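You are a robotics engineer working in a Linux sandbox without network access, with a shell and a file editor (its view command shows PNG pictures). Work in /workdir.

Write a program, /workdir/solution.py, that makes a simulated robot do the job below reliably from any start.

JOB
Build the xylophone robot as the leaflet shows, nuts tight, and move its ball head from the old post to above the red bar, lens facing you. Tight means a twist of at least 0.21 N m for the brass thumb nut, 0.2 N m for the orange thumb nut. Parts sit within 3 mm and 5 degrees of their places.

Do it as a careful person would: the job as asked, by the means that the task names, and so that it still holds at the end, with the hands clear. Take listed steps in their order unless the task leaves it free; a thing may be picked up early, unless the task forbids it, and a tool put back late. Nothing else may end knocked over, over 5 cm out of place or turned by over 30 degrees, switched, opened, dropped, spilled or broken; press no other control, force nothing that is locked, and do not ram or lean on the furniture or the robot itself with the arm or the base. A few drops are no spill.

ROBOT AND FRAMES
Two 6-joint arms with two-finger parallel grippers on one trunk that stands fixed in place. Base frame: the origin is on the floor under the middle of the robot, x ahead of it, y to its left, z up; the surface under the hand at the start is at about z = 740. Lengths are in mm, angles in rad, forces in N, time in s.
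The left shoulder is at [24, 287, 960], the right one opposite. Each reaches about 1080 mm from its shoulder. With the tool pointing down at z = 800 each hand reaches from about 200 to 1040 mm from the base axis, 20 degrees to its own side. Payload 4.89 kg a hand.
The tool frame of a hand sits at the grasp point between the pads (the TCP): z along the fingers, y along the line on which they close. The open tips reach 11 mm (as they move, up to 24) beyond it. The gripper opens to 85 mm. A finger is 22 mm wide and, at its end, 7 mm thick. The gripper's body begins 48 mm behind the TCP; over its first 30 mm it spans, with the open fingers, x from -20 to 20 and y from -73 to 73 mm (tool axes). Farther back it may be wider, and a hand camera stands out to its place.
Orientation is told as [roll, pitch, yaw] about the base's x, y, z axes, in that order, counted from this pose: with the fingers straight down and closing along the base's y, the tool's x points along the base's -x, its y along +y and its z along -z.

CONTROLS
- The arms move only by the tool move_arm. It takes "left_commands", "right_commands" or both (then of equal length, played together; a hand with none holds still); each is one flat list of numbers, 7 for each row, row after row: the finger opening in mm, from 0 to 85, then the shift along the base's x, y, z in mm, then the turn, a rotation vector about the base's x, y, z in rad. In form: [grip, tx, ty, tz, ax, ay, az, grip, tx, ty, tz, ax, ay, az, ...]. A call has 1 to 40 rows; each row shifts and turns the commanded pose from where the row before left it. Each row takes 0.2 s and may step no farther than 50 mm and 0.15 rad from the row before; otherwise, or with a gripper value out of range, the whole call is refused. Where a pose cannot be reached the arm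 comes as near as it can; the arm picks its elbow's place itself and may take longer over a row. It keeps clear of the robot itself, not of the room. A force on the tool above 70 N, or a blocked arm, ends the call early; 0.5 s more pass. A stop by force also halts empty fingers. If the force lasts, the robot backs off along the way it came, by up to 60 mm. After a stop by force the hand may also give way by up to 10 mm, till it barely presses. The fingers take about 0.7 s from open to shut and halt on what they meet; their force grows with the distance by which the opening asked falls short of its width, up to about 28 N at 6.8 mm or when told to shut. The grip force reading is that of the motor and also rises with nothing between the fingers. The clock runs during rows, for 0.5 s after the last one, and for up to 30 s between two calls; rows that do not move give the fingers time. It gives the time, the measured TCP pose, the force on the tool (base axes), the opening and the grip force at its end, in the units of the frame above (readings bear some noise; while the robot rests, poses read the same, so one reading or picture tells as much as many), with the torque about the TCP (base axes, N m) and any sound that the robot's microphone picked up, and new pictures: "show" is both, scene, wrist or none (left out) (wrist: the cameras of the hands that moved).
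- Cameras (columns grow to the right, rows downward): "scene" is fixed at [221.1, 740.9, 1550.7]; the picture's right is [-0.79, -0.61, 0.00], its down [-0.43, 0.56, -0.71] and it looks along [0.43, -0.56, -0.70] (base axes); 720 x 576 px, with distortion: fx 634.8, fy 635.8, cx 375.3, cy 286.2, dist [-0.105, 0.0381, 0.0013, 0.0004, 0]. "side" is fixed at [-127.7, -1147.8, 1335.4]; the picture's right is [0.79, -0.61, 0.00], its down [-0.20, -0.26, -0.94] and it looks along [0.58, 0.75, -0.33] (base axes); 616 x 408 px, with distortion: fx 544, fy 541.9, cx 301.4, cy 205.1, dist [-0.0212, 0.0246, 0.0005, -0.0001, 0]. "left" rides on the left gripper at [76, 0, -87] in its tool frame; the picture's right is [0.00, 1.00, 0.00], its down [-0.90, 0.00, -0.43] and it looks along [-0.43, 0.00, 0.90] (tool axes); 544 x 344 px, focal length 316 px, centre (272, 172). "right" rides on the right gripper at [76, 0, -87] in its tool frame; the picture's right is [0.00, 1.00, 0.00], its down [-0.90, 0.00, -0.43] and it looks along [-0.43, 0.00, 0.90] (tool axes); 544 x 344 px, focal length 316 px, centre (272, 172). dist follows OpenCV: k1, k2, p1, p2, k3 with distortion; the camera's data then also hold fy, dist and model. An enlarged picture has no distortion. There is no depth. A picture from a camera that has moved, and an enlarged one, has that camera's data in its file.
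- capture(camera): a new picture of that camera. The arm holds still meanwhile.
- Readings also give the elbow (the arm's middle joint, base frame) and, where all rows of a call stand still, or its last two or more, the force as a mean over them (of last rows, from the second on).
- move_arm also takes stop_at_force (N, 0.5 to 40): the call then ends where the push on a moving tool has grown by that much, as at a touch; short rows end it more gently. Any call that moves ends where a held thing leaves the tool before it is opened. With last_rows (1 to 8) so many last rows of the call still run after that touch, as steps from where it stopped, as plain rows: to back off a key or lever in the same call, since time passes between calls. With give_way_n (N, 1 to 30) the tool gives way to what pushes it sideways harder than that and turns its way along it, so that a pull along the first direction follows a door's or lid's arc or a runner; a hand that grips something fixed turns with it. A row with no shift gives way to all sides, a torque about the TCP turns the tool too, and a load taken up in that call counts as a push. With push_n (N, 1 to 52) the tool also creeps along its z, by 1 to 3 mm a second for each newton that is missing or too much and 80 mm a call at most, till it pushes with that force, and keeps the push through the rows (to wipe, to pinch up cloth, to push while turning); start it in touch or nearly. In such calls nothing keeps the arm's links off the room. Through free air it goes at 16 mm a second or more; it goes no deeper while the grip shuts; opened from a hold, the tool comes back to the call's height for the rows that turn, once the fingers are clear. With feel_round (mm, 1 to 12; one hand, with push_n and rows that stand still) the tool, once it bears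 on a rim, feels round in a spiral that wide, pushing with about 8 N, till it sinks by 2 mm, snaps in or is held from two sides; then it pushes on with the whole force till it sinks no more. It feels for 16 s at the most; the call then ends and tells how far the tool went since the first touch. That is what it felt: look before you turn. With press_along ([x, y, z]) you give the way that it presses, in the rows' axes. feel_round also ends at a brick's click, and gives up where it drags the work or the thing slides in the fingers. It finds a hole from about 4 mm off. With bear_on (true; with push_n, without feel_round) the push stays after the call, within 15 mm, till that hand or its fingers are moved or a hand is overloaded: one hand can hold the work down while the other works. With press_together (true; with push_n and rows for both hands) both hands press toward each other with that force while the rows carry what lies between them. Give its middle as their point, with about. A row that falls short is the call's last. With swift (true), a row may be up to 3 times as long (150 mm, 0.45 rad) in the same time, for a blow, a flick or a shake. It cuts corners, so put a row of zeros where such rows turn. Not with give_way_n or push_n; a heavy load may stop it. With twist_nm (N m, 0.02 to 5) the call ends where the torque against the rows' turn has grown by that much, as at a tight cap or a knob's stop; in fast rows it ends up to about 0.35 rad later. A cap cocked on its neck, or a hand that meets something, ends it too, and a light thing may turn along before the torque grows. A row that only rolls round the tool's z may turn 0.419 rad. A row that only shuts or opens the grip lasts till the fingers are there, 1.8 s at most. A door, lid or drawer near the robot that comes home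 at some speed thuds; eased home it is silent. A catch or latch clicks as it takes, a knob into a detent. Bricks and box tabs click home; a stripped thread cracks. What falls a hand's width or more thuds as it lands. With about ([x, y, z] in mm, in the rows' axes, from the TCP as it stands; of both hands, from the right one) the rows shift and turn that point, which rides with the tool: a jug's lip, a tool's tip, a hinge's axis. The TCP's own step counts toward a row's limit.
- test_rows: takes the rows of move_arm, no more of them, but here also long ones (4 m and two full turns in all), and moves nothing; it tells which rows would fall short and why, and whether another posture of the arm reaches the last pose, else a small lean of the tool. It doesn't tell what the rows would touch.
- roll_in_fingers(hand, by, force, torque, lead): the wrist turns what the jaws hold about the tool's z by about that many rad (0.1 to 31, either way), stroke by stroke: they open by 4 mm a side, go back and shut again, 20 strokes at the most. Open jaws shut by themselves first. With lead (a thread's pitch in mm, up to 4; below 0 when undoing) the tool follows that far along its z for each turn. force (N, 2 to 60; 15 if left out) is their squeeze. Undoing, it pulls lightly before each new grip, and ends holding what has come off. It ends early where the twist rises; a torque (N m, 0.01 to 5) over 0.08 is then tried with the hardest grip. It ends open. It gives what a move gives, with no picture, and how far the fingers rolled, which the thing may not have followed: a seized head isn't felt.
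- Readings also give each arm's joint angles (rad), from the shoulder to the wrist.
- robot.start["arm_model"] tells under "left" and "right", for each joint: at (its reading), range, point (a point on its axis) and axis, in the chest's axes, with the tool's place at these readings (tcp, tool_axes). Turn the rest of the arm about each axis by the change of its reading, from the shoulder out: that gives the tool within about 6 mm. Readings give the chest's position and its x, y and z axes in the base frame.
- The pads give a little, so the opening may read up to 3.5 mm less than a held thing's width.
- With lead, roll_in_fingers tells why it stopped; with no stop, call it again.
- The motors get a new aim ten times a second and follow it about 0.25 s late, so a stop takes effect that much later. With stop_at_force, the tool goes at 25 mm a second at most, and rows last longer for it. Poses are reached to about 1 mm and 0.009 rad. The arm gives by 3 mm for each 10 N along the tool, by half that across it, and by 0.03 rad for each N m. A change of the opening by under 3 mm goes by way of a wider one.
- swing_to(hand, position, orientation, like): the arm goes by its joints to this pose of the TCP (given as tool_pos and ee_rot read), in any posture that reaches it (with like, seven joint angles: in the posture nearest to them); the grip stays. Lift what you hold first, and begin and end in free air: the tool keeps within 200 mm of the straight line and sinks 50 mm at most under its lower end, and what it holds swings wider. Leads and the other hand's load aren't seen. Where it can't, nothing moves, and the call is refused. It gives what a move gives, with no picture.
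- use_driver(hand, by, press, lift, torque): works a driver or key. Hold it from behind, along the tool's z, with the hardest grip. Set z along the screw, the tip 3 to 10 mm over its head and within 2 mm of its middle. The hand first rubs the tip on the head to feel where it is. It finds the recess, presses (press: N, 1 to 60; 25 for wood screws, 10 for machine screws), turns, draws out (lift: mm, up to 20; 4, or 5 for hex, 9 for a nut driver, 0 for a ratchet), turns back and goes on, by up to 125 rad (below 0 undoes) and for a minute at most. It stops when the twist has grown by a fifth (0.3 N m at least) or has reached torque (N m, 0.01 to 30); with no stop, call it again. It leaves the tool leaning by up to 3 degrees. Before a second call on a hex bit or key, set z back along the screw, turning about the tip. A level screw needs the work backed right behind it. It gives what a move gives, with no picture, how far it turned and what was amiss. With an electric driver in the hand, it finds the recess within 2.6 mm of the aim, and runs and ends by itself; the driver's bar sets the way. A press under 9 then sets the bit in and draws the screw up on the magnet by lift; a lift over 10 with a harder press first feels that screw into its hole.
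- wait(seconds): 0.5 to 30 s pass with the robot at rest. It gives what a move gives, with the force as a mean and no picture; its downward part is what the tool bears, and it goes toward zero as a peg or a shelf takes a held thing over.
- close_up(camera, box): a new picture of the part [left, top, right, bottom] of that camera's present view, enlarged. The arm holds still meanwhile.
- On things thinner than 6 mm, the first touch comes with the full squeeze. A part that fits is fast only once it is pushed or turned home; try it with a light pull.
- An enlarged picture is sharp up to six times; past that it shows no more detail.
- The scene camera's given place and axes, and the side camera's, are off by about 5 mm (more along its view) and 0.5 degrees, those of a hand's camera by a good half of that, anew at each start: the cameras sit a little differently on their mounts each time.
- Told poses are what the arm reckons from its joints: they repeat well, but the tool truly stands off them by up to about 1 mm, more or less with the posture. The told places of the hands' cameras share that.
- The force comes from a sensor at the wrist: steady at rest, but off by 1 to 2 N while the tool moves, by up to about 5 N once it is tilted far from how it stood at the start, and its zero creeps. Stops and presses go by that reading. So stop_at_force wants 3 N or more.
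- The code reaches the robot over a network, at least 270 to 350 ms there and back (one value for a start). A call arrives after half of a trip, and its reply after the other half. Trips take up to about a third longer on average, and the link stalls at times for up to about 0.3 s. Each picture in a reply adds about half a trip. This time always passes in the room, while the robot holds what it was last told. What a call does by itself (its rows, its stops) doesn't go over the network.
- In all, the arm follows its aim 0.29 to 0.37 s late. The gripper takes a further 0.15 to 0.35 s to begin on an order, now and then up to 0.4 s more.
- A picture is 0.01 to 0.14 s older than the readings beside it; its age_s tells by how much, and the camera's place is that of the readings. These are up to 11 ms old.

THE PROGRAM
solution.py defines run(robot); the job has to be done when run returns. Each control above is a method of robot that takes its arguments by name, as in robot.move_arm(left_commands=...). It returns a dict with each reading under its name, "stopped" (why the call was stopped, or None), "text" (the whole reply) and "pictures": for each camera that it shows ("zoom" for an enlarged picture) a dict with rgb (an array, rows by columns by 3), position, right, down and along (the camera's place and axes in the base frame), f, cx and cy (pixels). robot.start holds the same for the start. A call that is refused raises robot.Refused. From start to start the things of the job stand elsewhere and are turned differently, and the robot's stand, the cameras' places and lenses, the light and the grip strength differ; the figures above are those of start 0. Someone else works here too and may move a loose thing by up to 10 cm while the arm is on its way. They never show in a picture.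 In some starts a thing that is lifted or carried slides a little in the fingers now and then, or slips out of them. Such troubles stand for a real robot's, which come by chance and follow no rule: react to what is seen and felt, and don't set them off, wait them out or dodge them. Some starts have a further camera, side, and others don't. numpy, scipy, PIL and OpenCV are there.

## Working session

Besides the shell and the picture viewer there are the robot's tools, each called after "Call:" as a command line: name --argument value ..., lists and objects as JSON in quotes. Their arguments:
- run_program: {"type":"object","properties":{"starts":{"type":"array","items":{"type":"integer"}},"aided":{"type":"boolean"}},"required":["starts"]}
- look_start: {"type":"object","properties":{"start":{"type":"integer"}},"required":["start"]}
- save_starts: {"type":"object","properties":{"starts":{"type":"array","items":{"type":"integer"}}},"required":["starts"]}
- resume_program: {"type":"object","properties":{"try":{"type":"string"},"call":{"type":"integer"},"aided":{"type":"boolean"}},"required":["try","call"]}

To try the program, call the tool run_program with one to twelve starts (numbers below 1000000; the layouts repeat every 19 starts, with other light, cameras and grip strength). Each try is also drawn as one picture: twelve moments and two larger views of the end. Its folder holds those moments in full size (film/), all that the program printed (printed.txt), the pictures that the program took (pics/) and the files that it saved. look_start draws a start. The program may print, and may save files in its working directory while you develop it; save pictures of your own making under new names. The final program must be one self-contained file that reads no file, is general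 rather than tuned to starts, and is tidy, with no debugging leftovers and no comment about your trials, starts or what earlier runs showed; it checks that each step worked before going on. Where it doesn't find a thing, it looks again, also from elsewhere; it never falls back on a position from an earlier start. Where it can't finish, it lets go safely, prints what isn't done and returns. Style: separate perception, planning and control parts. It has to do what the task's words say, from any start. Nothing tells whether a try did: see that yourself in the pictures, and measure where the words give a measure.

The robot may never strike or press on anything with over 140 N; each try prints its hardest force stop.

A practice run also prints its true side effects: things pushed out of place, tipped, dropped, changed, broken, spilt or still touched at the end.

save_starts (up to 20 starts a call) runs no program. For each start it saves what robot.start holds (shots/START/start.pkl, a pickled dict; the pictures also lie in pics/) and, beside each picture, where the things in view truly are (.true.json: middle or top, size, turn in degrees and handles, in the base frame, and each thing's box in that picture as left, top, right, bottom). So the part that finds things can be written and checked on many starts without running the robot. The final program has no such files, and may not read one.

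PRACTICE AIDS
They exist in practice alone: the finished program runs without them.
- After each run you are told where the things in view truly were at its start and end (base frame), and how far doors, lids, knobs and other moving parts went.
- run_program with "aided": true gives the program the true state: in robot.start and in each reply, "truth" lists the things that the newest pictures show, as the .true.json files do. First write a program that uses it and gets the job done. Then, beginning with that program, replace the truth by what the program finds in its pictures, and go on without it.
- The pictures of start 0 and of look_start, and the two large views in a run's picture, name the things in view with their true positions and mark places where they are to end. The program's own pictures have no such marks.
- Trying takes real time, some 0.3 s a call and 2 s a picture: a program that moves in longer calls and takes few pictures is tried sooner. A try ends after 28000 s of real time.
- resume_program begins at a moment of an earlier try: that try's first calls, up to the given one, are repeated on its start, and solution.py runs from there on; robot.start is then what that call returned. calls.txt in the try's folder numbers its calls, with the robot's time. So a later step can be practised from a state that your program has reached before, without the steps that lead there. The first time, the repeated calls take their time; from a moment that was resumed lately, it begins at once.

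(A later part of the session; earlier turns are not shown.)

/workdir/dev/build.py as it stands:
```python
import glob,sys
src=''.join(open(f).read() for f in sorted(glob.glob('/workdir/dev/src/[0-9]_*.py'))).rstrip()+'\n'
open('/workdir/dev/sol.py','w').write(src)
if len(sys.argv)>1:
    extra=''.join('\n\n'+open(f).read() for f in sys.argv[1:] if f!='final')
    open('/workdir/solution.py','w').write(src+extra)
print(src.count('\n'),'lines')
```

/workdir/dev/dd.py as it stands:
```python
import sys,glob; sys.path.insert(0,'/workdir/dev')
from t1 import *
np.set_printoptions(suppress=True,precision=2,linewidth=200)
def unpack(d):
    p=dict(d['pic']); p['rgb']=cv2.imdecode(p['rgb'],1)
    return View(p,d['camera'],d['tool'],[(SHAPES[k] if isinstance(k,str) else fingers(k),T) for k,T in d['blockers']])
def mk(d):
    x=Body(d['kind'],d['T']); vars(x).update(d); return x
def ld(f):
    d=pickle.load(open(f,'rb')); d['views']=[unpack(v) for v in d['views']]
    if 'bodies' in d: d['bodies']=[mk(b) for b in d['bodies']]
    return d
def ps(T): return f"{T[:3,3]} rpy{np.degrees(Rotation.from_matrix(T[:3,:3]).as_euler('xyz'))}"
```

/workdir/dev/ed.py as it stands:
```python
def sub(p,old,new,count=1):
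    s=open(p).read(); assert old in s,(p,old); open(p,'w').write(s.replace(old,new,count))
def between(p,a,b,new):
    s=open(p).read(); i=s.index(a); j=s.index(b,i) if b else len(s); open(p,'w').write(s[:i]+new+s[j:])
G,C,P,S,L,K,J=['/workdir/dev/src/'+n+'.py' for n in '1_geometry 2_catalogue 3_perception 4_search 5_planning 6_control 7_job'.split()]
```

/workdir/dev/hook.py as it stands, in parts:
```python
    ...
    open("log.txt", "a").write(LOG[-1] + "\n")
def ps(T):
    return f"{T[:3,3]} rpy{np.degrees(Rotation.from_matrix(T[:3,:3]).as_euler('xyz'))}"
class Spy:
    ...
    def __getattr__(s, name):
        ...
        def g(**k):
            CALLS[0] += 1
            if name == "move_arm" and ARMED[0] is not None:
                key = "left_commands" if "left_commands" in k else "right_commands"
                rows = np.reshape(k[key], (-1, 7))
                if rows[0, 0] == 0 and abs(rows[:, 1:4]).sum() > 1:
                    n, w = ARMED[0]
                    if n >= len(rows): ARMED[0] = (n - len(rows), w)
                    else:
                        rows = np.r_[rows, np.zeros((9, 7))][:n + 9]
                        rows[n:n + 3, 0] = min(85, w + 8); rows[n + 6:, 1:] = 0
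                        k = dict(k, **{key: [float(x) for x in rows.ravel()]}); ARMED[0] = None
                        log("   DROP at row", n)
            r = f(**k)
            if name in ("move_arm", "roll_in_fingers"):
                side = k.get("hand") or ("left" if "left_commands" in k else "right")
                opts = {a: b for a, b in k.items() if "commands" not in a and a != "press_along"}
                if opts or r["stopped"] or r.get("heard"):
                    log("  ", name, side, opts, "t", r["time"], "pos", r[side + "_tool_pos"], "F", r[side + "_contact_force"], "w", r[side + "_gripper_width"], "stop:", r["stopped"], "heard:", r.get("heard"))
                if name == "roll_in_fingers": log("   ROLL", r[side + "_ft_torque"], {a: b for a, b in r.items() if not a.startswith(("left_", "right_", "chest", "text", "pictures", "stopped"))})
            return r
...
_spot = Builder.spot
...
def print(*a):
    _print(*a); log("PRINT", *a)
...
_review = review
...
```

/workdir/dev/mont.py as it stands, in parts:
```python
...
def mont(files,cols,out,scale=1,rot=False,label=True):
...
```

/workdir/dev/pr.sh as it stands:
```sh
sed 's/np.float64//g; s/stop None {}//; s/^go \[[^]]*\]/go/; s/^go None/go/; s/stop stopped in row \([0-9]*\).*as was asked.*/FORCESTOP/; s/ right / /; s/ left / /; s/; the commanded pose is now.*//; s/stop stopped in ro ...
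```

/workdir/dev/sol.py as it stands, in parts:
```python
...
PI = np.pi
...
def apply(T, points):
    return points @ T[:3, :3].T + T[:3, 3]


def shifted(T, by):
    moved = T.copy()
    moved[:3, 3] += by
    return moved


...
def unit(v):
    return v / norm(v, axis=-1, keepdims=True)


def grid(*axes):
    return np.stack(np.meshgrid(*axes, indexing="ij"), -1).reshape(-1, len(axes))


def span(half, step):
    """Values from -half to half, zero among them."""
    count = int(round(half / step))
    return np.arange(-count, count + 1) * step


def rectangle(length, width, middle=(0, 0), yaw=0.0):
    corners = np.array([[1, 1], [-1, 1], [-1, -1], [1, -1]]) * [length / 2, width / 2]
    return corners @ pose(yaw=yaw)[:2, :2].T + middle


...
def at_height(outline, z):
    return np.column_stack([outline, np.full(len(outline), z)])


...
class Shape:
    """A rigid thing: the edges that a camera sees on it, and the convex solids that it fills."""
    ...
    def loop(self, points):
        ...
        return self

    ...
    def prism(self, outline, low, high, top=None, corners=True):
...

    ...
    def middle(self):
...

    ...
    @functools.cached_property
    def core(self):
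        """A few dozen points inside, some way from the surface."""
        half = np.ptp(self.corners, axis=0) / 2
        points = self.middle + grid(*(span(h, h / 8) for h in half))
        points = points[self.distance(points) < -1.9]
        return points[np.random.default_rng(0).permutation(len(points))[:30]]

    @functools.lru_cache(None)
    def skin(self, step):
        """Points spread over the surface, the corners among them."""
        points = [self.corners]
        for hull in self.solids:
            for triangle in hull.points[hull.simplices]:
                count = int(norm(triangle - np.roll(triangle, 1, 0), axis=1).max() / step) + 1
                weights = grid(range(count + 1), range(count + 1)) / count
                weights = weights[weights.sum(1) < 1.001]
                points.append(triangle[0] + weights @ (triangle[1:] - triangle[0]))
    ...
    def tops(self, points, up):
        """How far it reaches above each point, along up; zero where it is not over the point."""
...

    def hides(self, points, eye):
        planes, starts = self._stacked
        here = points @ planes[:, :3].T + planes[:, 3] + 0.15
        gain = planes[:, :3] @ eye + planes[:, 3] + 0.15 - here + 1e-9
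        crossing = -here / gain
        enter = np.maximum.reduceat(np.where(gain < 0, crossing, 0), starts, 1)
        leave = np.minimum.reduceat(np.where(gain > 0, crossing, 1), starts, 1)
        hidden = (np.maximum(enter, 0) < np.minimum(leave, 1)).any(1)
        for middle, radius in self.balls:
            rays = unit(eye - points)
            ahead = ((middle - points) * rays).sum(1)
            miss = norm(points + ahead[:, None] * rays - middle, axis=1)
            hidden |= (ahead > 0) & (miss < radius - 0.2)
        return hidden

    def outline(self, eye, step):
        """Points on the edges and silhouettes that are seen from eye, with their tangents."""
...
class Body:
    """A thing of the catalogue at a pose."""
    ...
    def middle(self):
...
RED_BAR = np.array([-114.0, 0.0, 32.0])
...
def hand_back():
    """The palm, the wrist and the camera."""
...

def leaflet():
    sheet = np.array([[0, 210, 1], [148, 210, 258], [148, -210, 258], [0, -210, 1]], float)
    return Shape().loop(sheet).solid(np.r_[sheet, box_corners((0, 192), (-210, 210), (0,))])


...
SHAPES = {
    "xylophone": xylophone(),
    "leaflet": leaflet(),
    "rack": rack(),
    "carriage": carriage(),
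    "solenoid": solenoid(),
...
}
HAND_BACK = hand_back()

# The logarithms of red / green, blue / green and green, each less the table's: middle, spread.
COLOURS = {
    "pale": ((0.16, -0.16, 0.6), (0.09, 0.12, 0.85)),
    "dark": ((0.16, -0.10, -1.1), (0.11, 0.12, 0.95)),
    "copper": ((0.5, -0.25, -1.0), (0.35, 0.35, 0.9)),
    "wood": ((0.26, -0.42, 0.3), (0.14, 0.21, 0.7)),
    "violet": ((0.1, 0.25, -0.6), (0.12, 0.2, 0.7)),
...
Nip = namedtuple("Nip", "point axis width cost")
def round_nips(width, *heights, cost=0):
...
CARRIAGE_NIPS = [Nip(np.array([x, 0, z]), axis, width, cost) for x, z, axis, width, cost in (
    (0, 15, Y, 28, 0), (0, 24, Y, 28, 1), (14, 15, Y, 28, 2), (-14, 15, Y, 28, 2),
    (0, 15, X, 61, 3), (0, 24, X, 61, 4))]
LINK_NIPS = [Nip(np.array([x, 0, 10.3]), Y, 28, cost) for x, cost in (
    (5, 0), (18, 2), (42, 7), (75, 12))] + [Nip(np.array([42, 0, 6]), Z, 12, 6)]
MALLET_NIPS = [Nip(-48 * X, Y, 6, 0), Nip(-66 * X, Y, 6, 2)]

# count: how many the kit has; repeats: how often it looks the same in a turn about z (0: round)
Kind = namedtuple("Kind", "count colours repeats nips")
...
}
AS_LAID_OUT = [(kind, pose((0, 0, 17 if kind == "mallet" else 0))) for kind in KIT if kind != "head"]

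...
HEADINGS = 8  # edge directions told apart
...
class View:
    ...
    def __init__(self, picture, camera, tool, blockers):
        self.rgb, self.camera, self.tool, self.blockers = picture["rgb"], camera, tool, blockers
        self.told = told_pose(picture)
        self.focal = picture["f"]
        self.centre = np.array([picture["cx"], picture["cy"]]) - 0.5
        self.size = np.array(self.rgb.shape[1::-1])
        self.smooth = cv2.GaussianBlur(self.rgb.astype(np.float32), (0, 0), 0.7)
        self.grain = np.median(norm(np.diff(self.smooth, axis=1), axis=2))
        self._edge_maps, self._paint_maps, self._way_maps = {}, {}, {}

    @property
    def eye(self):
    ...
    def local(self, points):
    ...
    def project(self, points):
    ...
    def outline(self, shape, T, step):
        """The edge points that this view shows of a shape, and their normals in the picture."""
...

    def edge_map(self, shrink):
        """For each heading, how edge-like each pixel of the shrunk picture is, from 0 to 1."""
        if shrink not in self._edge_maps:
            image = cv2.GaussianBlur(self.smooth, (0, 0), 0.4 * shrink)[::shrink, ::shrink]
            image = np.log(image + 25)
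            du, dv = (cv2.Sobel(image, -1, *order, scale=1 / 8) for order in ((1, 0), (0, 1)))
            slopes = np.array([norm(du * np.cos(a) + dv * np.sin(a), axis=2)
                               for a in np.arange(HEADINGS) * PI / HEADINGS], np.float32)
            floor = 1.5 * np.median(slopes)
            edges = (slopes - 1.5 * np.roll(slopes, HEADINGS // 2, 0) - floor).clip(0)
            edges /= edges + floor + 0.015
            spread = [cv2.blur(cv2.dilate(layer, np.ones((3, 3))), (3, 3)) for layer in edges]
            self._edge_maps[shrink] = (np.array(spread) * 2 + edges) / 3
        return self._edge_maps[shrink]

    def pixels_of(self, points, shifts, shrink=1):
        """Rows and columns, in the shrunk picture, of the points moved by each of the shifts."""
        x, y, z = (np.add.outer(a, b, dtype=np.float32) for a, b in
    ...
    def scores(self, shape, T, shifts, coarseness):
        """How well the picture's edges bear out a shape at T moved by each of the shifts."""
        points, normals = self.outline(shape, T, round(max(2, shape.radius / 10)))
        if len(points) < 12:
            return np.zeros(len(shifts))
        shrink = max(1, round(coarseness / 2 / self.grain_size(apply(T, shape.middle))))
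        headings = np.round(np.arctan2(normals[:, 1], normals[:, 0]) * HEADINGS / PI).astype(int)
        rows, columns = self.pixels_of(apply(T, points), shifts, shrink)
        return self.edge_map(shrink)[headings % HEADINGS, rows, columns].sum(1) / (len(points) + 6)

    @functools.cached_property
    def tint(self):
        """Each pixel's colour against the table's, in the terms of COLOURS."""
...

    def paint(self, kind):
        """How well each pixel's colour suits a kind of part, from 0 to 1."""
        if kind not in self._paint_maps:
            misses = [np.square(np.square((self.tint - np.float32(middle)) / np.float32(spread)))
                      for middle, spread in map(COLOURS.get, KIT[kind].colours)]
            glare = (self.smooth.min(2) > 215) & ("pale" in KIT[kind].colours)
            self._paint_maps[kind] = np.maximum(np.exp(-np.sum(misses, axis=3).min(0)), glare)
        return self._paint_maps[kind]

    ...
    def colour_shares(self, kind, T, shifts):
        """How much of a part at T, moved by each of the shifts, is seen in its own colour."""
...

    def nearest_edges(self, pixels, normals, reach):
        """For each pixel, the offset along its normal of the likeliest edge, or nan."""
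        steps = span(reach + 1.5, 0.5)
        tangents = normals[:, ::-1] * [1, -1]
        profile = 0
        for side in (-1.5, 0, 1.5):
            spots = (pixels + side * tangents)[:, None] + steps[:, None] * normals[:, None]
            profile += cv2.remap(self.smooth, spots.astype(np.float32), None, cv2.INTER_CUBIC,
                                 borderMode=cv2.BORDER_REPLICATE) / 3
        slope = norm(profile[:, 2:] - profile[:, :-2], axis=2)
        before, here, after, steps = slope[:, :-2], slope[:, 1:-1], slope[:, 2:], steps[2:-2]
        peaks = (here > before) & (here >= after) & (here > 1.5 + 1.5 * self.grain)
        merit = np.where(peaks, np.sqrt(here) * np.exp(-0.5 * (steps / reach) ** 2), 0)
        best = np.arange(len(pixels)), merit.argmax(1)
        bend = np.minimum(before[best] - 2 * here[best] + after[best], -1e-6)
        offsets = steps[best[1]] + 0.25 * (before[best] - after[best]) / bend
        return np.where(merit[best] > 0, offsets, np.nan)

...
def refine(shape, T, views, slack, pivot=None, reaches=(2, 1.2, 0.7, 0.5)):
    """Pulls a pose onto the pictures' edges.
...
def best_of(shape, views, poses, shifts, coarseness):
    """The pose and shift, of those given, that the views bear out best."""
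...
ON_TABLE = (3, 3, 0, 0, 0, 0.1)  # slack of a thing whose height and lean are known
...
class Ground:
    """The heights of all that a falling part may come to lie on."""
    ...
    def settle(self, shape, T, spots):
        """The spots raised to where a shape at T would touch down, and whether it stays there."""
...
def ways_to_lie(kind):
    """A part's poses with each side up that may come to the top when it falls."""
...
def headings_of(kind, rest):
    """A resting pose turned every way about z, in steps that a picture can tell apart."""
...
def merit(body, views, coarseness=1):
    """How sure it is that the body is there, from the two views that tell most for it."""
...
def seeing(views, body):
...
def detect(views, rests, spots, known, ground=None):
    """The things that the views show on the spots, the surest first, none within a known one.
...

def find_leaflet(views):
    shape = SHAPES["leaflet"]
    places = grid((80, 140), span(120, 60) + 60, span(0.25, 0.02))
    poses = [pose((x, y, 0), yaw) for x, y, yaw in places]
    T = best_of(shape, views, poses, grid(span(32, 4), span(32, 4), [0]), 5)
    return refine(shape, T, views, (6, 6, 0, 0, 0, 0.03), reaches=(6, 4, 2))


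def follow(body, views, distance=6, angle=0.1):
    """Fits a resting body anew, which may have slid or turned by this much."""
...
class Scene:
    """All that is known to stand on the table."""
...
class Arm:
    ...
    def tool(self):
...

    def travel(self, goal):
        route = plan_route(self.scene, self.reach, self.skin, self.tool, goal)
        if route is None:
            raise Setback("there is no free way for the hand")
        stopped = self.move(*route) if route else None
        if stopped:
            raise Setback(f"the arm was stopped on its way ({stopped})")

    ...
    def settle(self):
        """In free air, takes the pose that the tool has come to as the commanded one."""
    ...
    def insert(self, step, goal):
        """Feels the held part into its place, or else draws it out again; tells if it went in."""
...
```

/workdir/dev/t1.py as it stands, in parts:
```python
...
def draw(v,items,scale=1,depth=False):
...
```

```bash
cd /workdir; export OMP_NUM_THREADS=1; cat > /tmp/a.py <<'E'
import sys; sys.path.insert(0,'/workdir/dev')
from dd import *
out=[]
d=ld('runs/019_start5/d_0113_review.pkl'); b=[b for b in d['bodies'] if b.kind=='carriage' and not b.fixed][0]; v=d['views'][0]
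out.append(draw(v,[(b.shape,b.T)])); f=follow(b,[v]); print(ps(b.T),ps(f.T),f.support); b.T=f.T
print(merit(b,[v]), v.scores(b.shape,b.T,np.zeros((1,3)),1), v.colour_shares(b.kind,b.T,np.zeros((1,3))))
out.append(draw(v,[(b.shape,b.T)]))
d=ld('runs/019_start1/d_0108_spot.pkl'); out+=[draw(v,[]) for v in d['views']]
d=ld('runs/019_start1/d_0193_spot.pkl'); out+=[draw(v,[]) for v in d['views'][:1]]
mont(out,3,'/tmp/v.png',1)
E
python3 /tmp/a.py
```

```text
[-330.    225.5    30.35] rpy[ 90. -90.   0.] [-330.74  226.31   30.55] rpy[-175.57  -89.54  -93.98] 0.8830409356725146
0.3290870189666748 [0.66] [0.01]<sys>:0: UserWarning: Gimbal lock detected. Setting third angle to zero since it is not possible to uniquely determine all angles.
```

View /tmp/v.png

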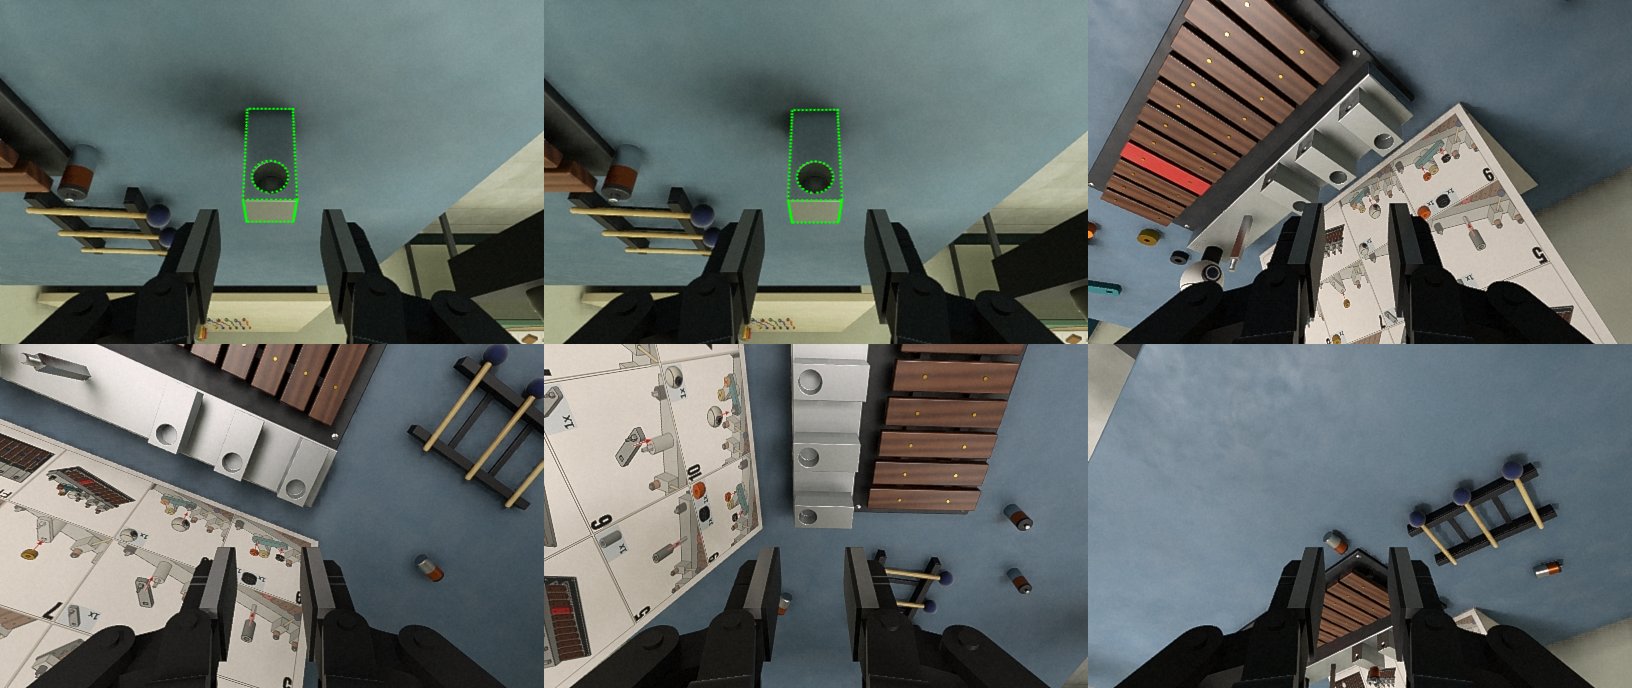

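```bash
cd /workdir; export OMP_NUM_THREADS=1; cat > /tmp/a.py <<'E'
import sys; sys.path.insert(0,'/workdir/dev')
from dd import *
out=[]
for f,pl in (('0108',(57,441)),('0193',(-219,255)),('0230',(57,441)),('0230',(-219,255))):
    d=ld(f'runs/019_start1/d_{f}_spot.pkl'); V=d['views']; sh=SHAPES['solenoid']
    rest=[T for k,T in ways_to_lie('solenoid') if abs(T[2,2])<0.01][0]
    T=best_of(sh,V,[shifted(T,np.r_[pl,0]) for T in headings_of('solenoid',rest)],grid(span(9,1.5),span(9,1.5),[0]),1.5)
    b=Body('solenoid',T); W=seeing(V,b); b.T=refine(sh,T,W,ON_TABLE).T
    print(f,b.middle,merit(b,W),[(v.scores(sh,b.T,np.zeros((1,3)),1)[0].round(2),v.colour_shares('solenoid',b.T,np.zeros((1,3)))[0].round(2)) for v in W], Ground(d['bodies']).settle(sh,shifted(b.T,-b.middle*[1,1,0]),b.middle[None]*[1,1,0]))
    for v in W[:2]:
        u=v.project(b.middle).astype(int); im=draw(v,[(sh,b.T)],6); pad=lambda a:cv2.copyMakeBorder(a,200,200,200,200,0)
        out.append(pad(im)[u[1]*6:u[1]*6+400,u[0]*6:u[0]*6+400]); 
        out.append(pad(cv2.resize(np.dstack([v.paint('solenoid')*255]*3).astype(np.uint8),None,fx=6,fy=6))[u[1]*6:u[1]*6+400,u[0]*6:u[0]*6+400])
mont(out,6,'/tmp/v.png',0.6)
E
python3 /tmp/a.py 2>&1 | sed 's/np.float64//g'
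```

```text
0108 [ 56.71 441.56   8.85] 0.3638575077056885 [(np.float32(0.68), (0.09))] (array([[ 56.71, 441.56,  -0.  ]]), array([ True]))
0193 [-218.2   256.04    8.85] 0.328220009803772 [(np.float32(0.7), (0.19)), (np.float32(0.63), (0.14)), (np.float32(0.54), (0.08))] (array([[-218.2 ,  256.04,    0.  ]]), array([ True]))
0230 [ 57.4  442.17   8.85] 0.3051639199256897 [(np.float32(0.69), (0.2)), (np.float32(0.61), (0.06))] (array([[ 57.4 , 442.17,   0.  ]]), array([ True]))
0230 [-224.04  256.65    8.85] 0.19526691660602388 [(np.float32(0.6), (0.11)), (np.float32(0.54), (0.2))] (array([[-224.04,  256.65,    0.  ]]), array([ True]))
```

View /tmp/v.png

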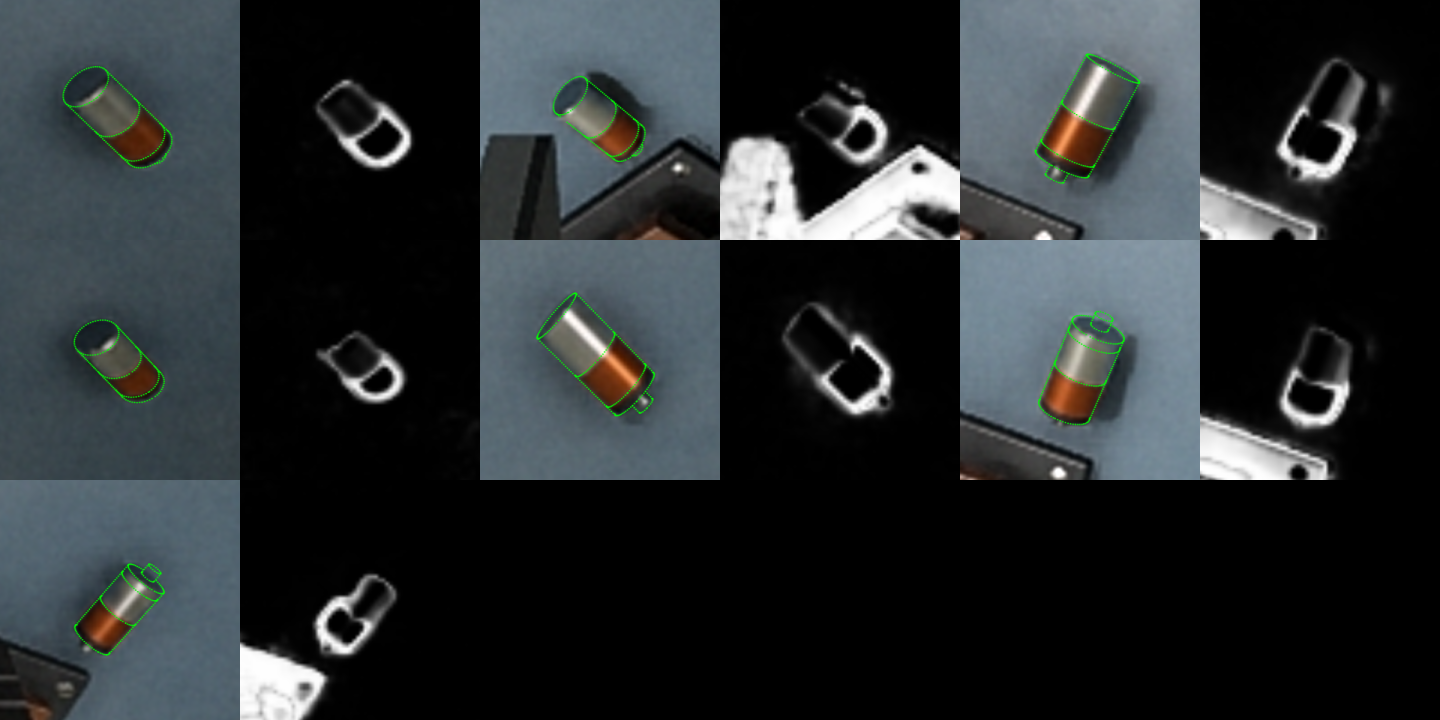

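```bash
cd /workdir; export OMP_NUM_THREADS=1; cat > /tmp/a.py <<'E'
import sys; sys.path.insert(0,'/workdir/dev')
from dd import *
for f in sorted(glob.glob('runs/019_start2/d_01[2-4]*_review.pkl'))[:9]:
    d=ld(f); print(f[-15:-11],d['views'][0].tool[:3,3],[(b.middle[:2].round().tolist(),round(b.sureness,2)) for b in d['bodies'] if b.kind=='solenoid'])
sh=SHAPES['solenoid']; rest=[T for k,T in ways_to_lie('solenoid') if abs(T[2,2])<0.01][0]
for f,pl in (('0108',(57,441)),('0193',(-219,255)),('0230',(57,441))):
    d=ld(f'runs/019_start1/d_{f}_spot.pkl'); V=d['views']
    T=best_of(sh,V,[shifted(T,np.r_[pl,0]) for T in headings_of('solenoid',rest)],grid(span(9,1.5),span(9,1.5),[0]),1.5)
    b=Body('solenoid',T); W=seeing(V,b); T=refine(sh,T,W,ON_TABLE).T
    P=sh.core+sh.tops(sh.core,T[2,:3])[:,None]*T[2,:3]
    for v in W:
        t=v.tint[v.pixels_of(apply(T,P),np.zeros((1,3)))][0]
        print(f,*[f"{n} {t[m].min(0)} {t[m].max(0)}" for n,m in (('steel',P[:,2]<15.5),('cu',(P[:,2]>18.5)&(P[:,2]<29.5)))])
E
python3 /tmp/a.py 2>&1 | sed 's/np.float64//g'
```

```text
0126 [-39.32 631.16 109.75] [([-55.0, 454.0], 0.78), ([67.0, 69.0], 0.71)]
0128 [-39.23 631.05 110.22] [([-55.0, 454.0], 0.78), ([67.0, 69.0], 0.71)]
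0130 [-39.18 630.96 110.01] [([-55.0, 454.0], 0.78), ([67.0, 69.0], 0.71)]
0132 [-39.13 631.25 109.91] [([-54.0, 454.0], 0.75), ([67.0, 69.0], 0.71)]
0135 [-39.66 631.5  110.39] [([-54.0, 454.0], 0.76), ([67.0, 69.0], 0.71)]
0137 [-39.37 631.71 110.41] [([-54.0, 454.0], 0.76), ([67.0, 69.0], 0.71)]
0139 [-39.47 631.61 110.51] [([-54.0, 454.0], 0.76), ([67.0, 69.0], 0.71)]
0141 [-39.57 631.74 110.36] [([-54.0, 454.0], 0.76), ([67.0, 69.0], 0.71), ([-94.0, 471.0], 0.3)]
0143 [-39.28 631.65 110.3 ] [([-54.0, 454.0], 0.76), ([67.0, 69.0], 0.71), ([-94.0, 471.0], 0.3)]
0108 steel [ 0.11 -0.22 -0.1 ] [ 0.26 -0.12  0.16] cu [ 0.79 -1.1  -0.77] [ 0.96 -0.66 -0.51]
0193 steel [ 0.11 -0.23 -0.07] [ 0.26 -0.08  0.3 ] cu [ 0.41 -0.93 -0.85] [ 0.93 -0.18 -0.28]
0193 steel [ 0.06 -0.19 -0.28] [ 0.23 -0.05  0.65] cu [ 0.64 -1.02 -0.98] [ 0.93 -0.61  0.21]
0193 steel [ 0.09 -0.19 -0.22] [ 0.21 -0.1   0.86] cu [ 0.6  -1.01 -0.96] [ 0.96 -0.46  0.46]
0230 steel [ 0.13 -0.28 -0.09] [ 0.38 -0.14  0.18] cu [ 0.78 -1.   -0.69] [ 0.91 -0.64 -0.57]
0230 steel [ 0.09 -0.21 -0.15] [ 0.24 -0.07  0.88] cu [ 0.64 -0.96 -0.67] [ 0.92 -0.55  0.38]
```

```bash
cd /workdir; export OMP_NUM_THREADS=1; python3 - <<'E'
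import sys; sys.path.insert(0,'dev')
from ed import *
H='/workdir/dev/hook.py'
sub(H,"""                        rows = np.r_[rows, np.zeros((9, 7))][:n + 9]
                        rows[n:n + 3, 0] = min(85, w + 8); rows[n + 6:, 1:] = 0
""","""                        rows = np.r_[rows, np.zeros((max(0, n + 9 - len(rows)), 7))]
                        rows[n:n + 3, 0] = min(85, w + 8)
""")
sub(H,"def ps(T):\n","import warnings; warnings.filterwarnings('ignore', 'Gimbal')\ndef ps(T):\n")
# geometry
sub(G,'''    def hides(self, points, eye):''','''    def surface(self, *ways):
        """Points where its core shows to the outside, as many toward each of the ways."""
        return np.concatenate([points + np.outer(self.tops(points, way), way)
                               for points, way in zip(np.array_split(self.core, len(ways)), ways)])

    def hides(self, points, eye):''')
# catalogue
sub(C,'''def leaflet():''','''def trim():
    """The outlines of the xylophone's bars and plate, which are not exact enough to measure by."""
    shape = Shape().prism(rectangle(228, 402, (-72, 67)), 0, 6)
    for k in range(-3, 8):
        shape.prism(rectangle(100 + 3.9 * k, 27, (RED_BAR[0], 32.86 * k)), 22, 32)
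    return shape


def leaflet():''')
sub(C,'''HAND_BACK = hand_back()
''','''HAND_BACK, TRIM = hand_back(), trim()
''')
sub(C,'''    "copper": ((0.5, -0.25, -1.0), (0.35, 0.35, 0.9)),
''','''    "steel": ((0.16, -0.13, -0.3), (0.12, 0.13, 1.9)),
    "copper": ((0.65, -0.5, -0.7), (0.42, 0.65, 1.4)),
''')
between(C,"# count: how many","AS_LAID_OUT",'''# The colours that a part may show between two heights.
Coat = namedtuple("Coat", "colours low high", defaults=[-99, 99])
PALE, DARK = [Coat(("pale",))], [Coat(("dark",))]
SOLENOID_COATS = [Coat(("steel",), -1, 16), Coat(("copper",), 18, 30), Coat(("steel",), 32, 41)]

# count: how many the kit has; repeats: how often it looks the same in a turn about z (0: round)
Kind = namedtuple("Kind", "count coats repeats nips")
KIT = {
    "rack": Kind(1, DARK, 2, []),
    "carriage": Kind(3, PALE, 1, CARRIAGE_NIPS),
    "solenoid": Kind(3, SOLENOID_COATS, 0, round_nips(18, 28, 18)),
    "mallet": Kind(3, [Coat(("wood", "violet"))], 1, MALLET_NIPS),
    "column": Kind(1, PALE, 0, round_nips(32, 42, 28)),
    "collar": Kind(1, DARK, 0, round_nips(28, 10.3, 6)),
    "brass nut": Kind(1, [Coat(("brass",))], 0, round_nips(29, 10.5)),
    "orange nut": Kind(1, [Coat(("orange",))], 0, round_nips(25.5, 10.5)),
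    "lower link": Kind(1, PALE, 1, LINK_NIPS),
    "upper link": Kind(1, [Coat(("teal",))], 1, LINK_NIPS),
    "head": Kind(1, [Coat(("pale", "dark"))], 1, HEAD_NIPS),
}
''')
sub(C,'''MALLET_NIPS = [Nip(-48 * X, Y, 6, 0), Nip(-66 * X, Y, 6, 2)]
''','''MALLET_NIPS = [Nip(-48 * X, Y, 6, 0), Nip(-66 * X, Y, 6, 2)]
HEAD_NIPS = [Nip(16 * Z, Y, 56, 0)] + round_nips(57, 23, cost=8)
''')
# perception
between(P,"    def paint(self, kind):","    def nearest_edges",'''    def paint(self, colours):
        """How well each pixel suits any of these colours, from 0 to 1."""
        if colours not in self._paint_maps:
            misses = [np.square(np.square((self.tint - np.float32(middle)) / np.float32(spread)))
                      for middle, spread in map(COLOURS.get, colours)]
            glare = (self.smooth.min(2) > 215) & ("pale" in colours or "steel" in colours)
            self._paint_maps[colours] = np.maximum(np.exp(-np.sum(misses, axis=3).min(0)), glare)
        return self._paint_maps[colours]

    def way_to_paint(self, kind, points):
        """How far each point is, across the view, from anything in the colour of a kind of part."""
        if kind not in self._way_maps:
            bare = np.all([self.paint(coat.colours) < 0.5 for coat in KIT[kind].coats], axis=0)
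            self._way_maps[kind] = cv2.distanceTransform(np.uint8(bare), cv2.DIST_L2, 3)
        pixels = self.pixels_of(points, np.zeros((1, 3)))
        return self._way_maps[kind][pixels][0] * self.local(points)[:, 2] / self.focal

    def colour_shares(self, kind, T, shifts):
        """How much of a part at T, moved by each of the shifts, is seen in its own colours.

        Its top counts for half, as its sides may be in deep shade.
        """
        toward = unit(self.eye - shifts.mean(0) - apply(T, SHAPES[kind].middle))
        points = SHAPES[kind].surface(T[2, :3], toward @ T[:3, :3])
        rows, columns = self.pixels_of(apply(T, points), shifts)
        depth = np.add.outer(shifts @ self.camera[:3, 2], self.local(apply(T, points))[:, 2])
        shown, shares = self.depth[rows // 2, columns // 2] > depth - 8, np.ones(len(shifts))
        for colours, low, high in KIT[kind].coats:
            coated = (low < points[:, 2]) & (points[:, 2] < high)
            if coated.sum() > 4:
                suiting = (self.paint(colours)[rows, columns] * shown) @ coated
                shares = np.minimum(shares, suiting / (1.0 * shown @ coated).clip(0.8 * coated.sum()))
        return shares

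''')
sub(P,'''        self._edge_maps, self._paint_maps, self._way_maps = {}, {}, {}
''','''        self.familiar = np.zeros((0, 3))  # rows, columns and headings of edges to overlook
        self._edge_maps, self._paint_maps, self._way_maps = {}, {}, {}
''')
sub(P,'''    def edge_map(self, shrink):''','''    def overlook(self, things):
        """Makes this view blind to the edges of known shapes, given with their poses."""
        for shape, T in things:
            points, normals = self.outline(shape, T, 1.0)
            edges = np.column_stack([self.project(apply(T, points))[:, ::-1], heading_of(normals)])
            self.familiar = np.r_[self.familiar, edges]
        self._edge_maps = {}
        return self

    def edge_map(self, shrink):''')
sub(P,'''            edges /= edges + floor + 0.015
''','''            edges /= edges + floor + 0.015
            familiar = (self.familiar / [shrink, shrink, 1]).round().astype(int)
            for down, right, turn in grid(*[range(-2, 3)] * 2, range(-1, 2)):
                rows, columns, headings = (familiar + [down, right, turn]).T
                edges[headings % HEADINGS, rows.clip(0, len(du) - 1),
                      columns.clip(0, len(du.T[0]) - 1)] = 0
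''')
sub(P,'''        headings = np.round(np.arctan2(normals[:, 1], normals[:, 0]) * HEADINGS / PI).astype(int)
        rows, columns = self.pixels_of(apply(T, points), shifts, shrink)
        return self.edge_map(shrink)[headings % HEADINGS, rows, columns].sum(1) / (len(points) + 6)
''','''        rows, columns = self.pixels_of(apply(T, points), shifts, shrink)
        return self.edge_map(shrink)[heading_of(normals), rows, columns].sum(1) / (len(points) + 6)
''')
sub(P,'''@functools.lru_cache(None)
def table_points''','''def heading_of(normals):
    return np.round(np.arctan2(normals[:, 1], normals[:, 0]) * HEADINGS / PI).astype(int) % HEADINGS


@functools.lru_cache(None)
def table_points''')
sub(K,'''    def travel(self, goal):
''','''    def travel(self, goal):
        self.settle()
''')
E
python3 dev/build.py; cat > /tmp/a.py <<'E'
import sys; sys.path.insert(0,'/workdir/dev')
from dd import *
out=[]
for f,i in (('019_start1/d_0108',0),('019_start1/d_0108',2),('019_start1/d_0126',1),('019_start1/d_0126',0)):
    d=ld(f'runs/{f}_spot.pkl'); v=d['views'][i]; v.blockers=v.blockers[:1]
    out.append(draw(v,[(TRIM,np.eye(4))],1.5))
mont(out,2,'/tmp/v.png',1)
E
python3 /tmp/a.py
```

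```text
1856 lines
```

View /tmp/v.png

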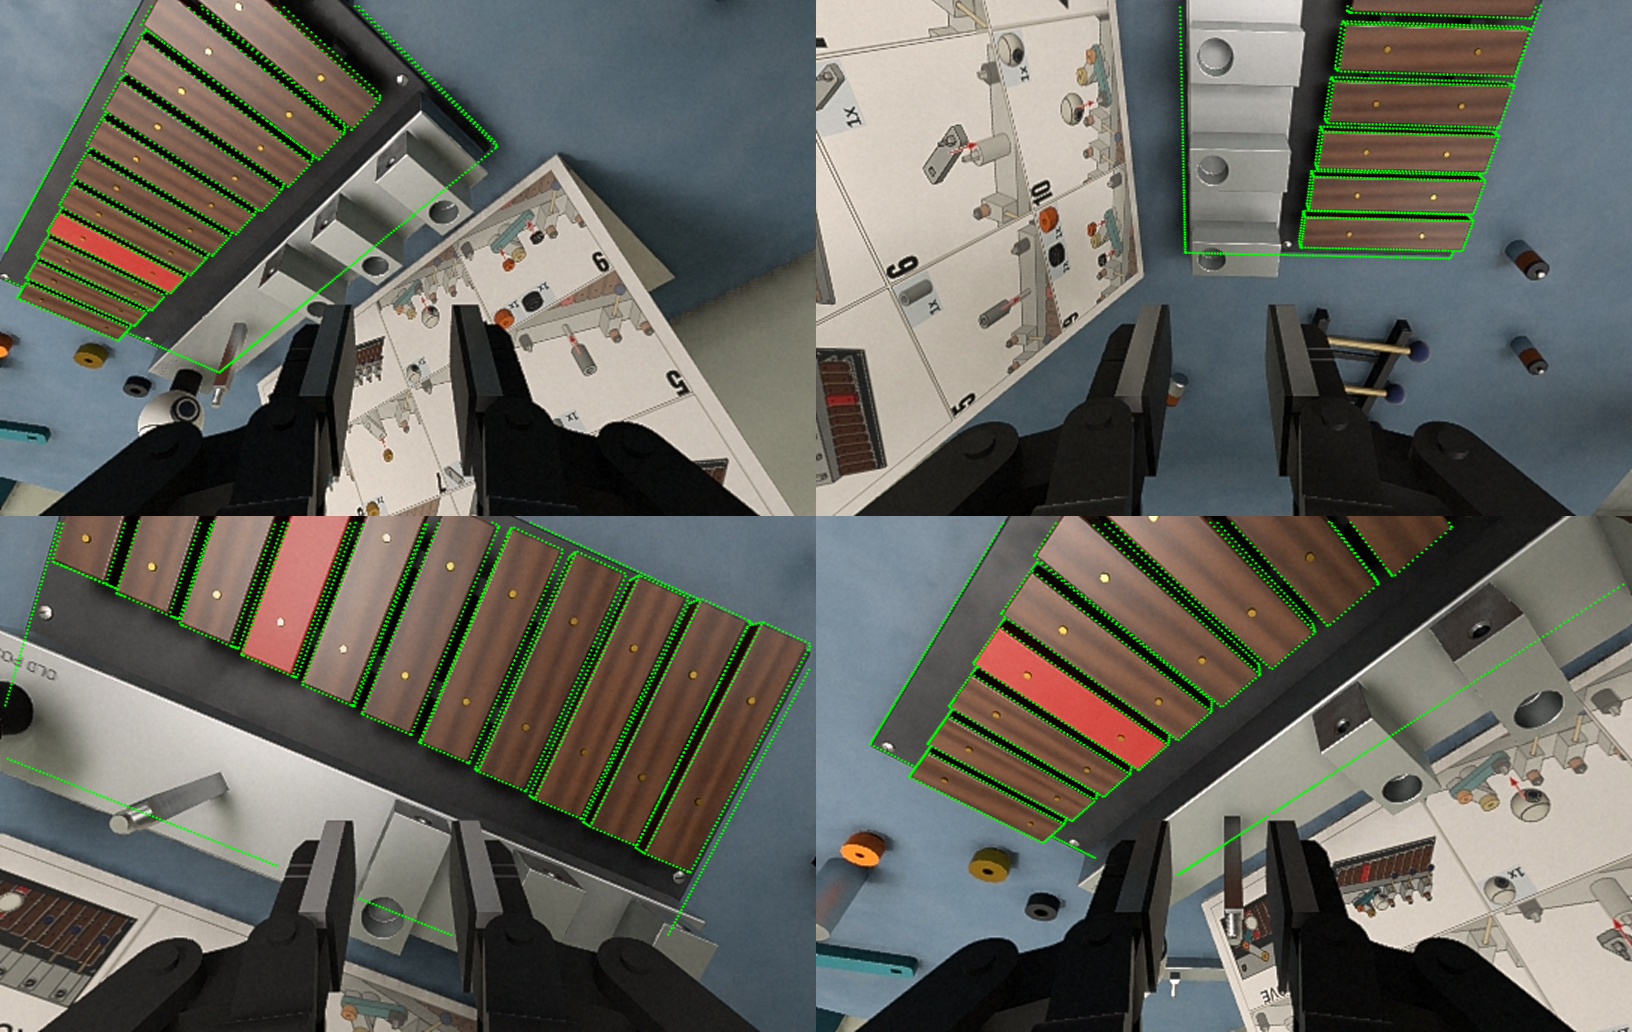

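```bash
cd /workdir; export OMP_NUM_THREADS=1; python3 - <<'E'
import sys; sys.path.insert(0,'dev')
from ed import *
between(C,"def trim():","def leaflet():",'''def trim():
    """The outlines of the xylophone's plate, beam and bars, not exact enough to measure by."""
    shape = Shape().prism(rectangle(228, 400, (-72, 66)), 0, 6)
    shape.prism(rectangle(66, 386, (2.7, 66)), 6, 39)
    for k in range(-3, 8):
        shape.loop(at_height(rectangle(100 + 3.7 * k, 27, (RED_BAR[0], 32.86 * k)), 32))
    return shape


''')
sub(S,'''def find_leaflet(views):''','''def find_fallen(scene, rests, views, spots):
    """The parts that seem to rest on the spots in one of these ways, on the table or on things."""
    things = [(TRIM, np.eye(4))] + [(body.shape, body.T) for body in scene.bodies]
    return detect([view.overlook(things) for view in views], rests, spots, scene.bodies,
                  Ground(scene.bodies))


def find_leaflet(views):''')
sub(P,'''        for shape, T in things:
            points, normals = self.outline(shape, T, 1.0)
            edges = np.column_stack([self.project(apply(T, points))[:, ::-1], heading_of(normals)])
            self.familiar = np.r_[self.familiar, edges]
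        self._edge_maps = {}
        return self
''','''        edges = [(apply(T, points), normals) for shape, T in things
                 for points, normals in [self.outline(shape, T, 1.0)]]
        points, normals = (np.concatenate(column) for column in zip(*edges))
        self.familiar = np.column_stack([self.project(points)[:, ::-1], heading_of(normals)])
        self._edge_maps = {}
        return self
''')
E
python3 dev/build.py; cat > dev/t7.py <<'E'
import sys; sys.path.insert(0,'/workdir/dev')
from dd import *
mode=sys.argv[1]
for f in [g for a in sys.argv[2:] for g in sorted(glob.glob(a))]:
    d=ld(f); sc=Scene(); sc.bodies=d['bodies']; spots=table_points(3) if d['spots'] is None else d['spots']
    if mode!='all' and len(spots)<1000: continue
    rests=ways_to_lie(d['kind'])
    if mode=='level': rests=[r for r in rests if abs(r[1][2,:3]).max()>0.999]
    t=time.time(); r=find_fallen(sc,rests,d['views'],spots)
    print(f[5:-9],d['kind'],len(spots),f"{time.time()-t:.0f}s"," | ".join(f"{x.sureness:.2f} {np.round(x.middle)} up {x.T[2,:3].round(1)}" for x in r[:3]),flush=True)
E
(python3 dev/t7.py level 'runs/019_start1/d_0[12][0-4,9]*_spot.pkl' 'runs/018_*/d_*_spot.pkl' 'runs/019_start5/d_0094_spot.pkl' 'runs/019_start5/d_0119_spot.pkl' > /tmp/a.txt 2>&1 & timeout 560 python3 dev/t2.py 0 3 4 5 6 9 11 14 15 17 > /tmp/b.txt 2>&1; wait); cat /tmp/a.txt; cut -d' ' -f1,3,9- /tmp/b.txt
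```

```text
1864 lines
019_start1/d_0108 solenoid 16892 4s 0.27 [ 83. 183.  20.] up [ 0.  0. -1.]
019_start1/d_0145 solenoid 117480 13s 0.65 [ 57. 442.   9.] up [1. 0. 0.] | 0.31 [-43. 102.  28.] up [-0.   0.1 -1. ] | 0.27 [ 84. 184.  20.] up [ 0.  0. -1.]
019_start1/d_0193 solenoid 16698 2s 0.64 [-218.  256.    9.] up [1. 0. 0.] | 0.33 [-235.  269.   20.] up [ 0.  0. -1.]
019_start1/d_0230 solenoid 117480 13s 0.65 [ 57. 442.   9.] up [1. 0. 0.] | 0.64 [-218.  256.    9.] up [1. 0. 0.] | 0.26 [ 80. 180.  20.] up [0. 0. 1.]
018_start3/d_0126 solenoid 16905 4s 0.70 [75. 67. 20.] up [0. 0. 1.]
018_start4/d_0318 collar 16894 2s 0.84 [  47. -258.    6.] up [0. 0. 1.] | 0.28 [-56. -62.  20.] up [ 1.  -0.  -0.1] | 0.24 [-120. -126.   18.] up [1. 0. 0.]
018_start6/d_0059 carriage 15910 11s 0.74 [-317.  157.   16.] up [0. 0. 1.]
018_start8/d_0271 upper link 16898 12s 0.71 [ -77. -255.   18.] up [0. 0. 1.] | 0.21 [ -77. -259.   14.] up [ 0. -1.  0.]
019_start5/d_0094 carriage 16737 25s 0.71 [ 31. 290.  16.] up [ 0. -0. -1.]
019_start5/d_0119 carriage 15569 8s 0.70 [-331.  211.   30.] up [1. 0. 0.]
0 29.1s 0.84 weakest [(0.7, 'carriage'), (0.7, 'rack'), (0.71, 'column')] maxerr 1.6 ['FALSE carriage [92. 32.] 0.35'] MISSED []
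11 31.5s 0.74 weakest [(0.72, 'carriage'), (0.72, 'orange nut'), (0.72, 'upper link')] maxerr 2.0 [] MISSED []
14 31.6s 0.81 weakest [(0.65, 'column'), (0.69, 'collar'), (0.7, 'upper link')] maxerr 4.9 ['FALSE solenoid [-91. 455.] 0.42'] MISSED []
15 22.7s 0.85 weakest [(0.7, 'column'), (0.72, 'rack'), (0.73, 'carriage')] maxerr 1.7 ['FALSE mallet [183. 178.] 0.50', 'FALSE carriage [72. 75.] 0.45', 'FALSE mallet [108. 174.] 0.42', 'FALSE carriage [ 101. -236.] 0.36', 'FALSE column [ 59. 125.] 0.35'] MISSED []
17 29.5s 0.8 weakest [(0.68, 'carriage'), (0.74, 'upper link'), (0.76, 'mallet')] maxerr 1.4 ['FALSE collar [ 58. 212.] 0.35'] MISSED []
3 27.8s 0.69 weakest [(0.62, 'column'), (0.7, 'brass nut'), (0.71, 'upper link')] maxerr 2.0 ['FALSE lower link [109. 205.] 0.41', 'FALSE solenoid [-124.  289.] 0.37', 'FALSE solenoid [-110.  435.] 0.36'] MISSED []
4 26.2s weakest [(0.73, 'column'), (0.73, 'solenoid'), (0.73, 'upper link')] maxerr 1.8 ['FALSE carriage [ 86. 242.] 0.40'] MISSED []
5 25.5s 0.82 weakest [(0.66, 'carriage'), (0.7, 'carriage'), (0.72, 'column')] maxerr 2.1 ['FALSE carriage [98. 72.] 0.35'] MISSED []
6 23.7s 0.7 weakest [(0.67, 'column'), (0.69, 'carriage'), (0.69, 'carriage')] maxerr 3.1 ['FALSE collar [83. 13.] 0.35'] MISSED []
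9 23.4s 0.8 weakest [(0.7, 'carriage'), (0.7, 'rack'), (0.71, 'solenoid')] maxerr 2.3 ['FALSE carriage [ 95. 153.] 0.36', 'FALSE solenoid [-79. 457.] 0.35'] MISSED []
```

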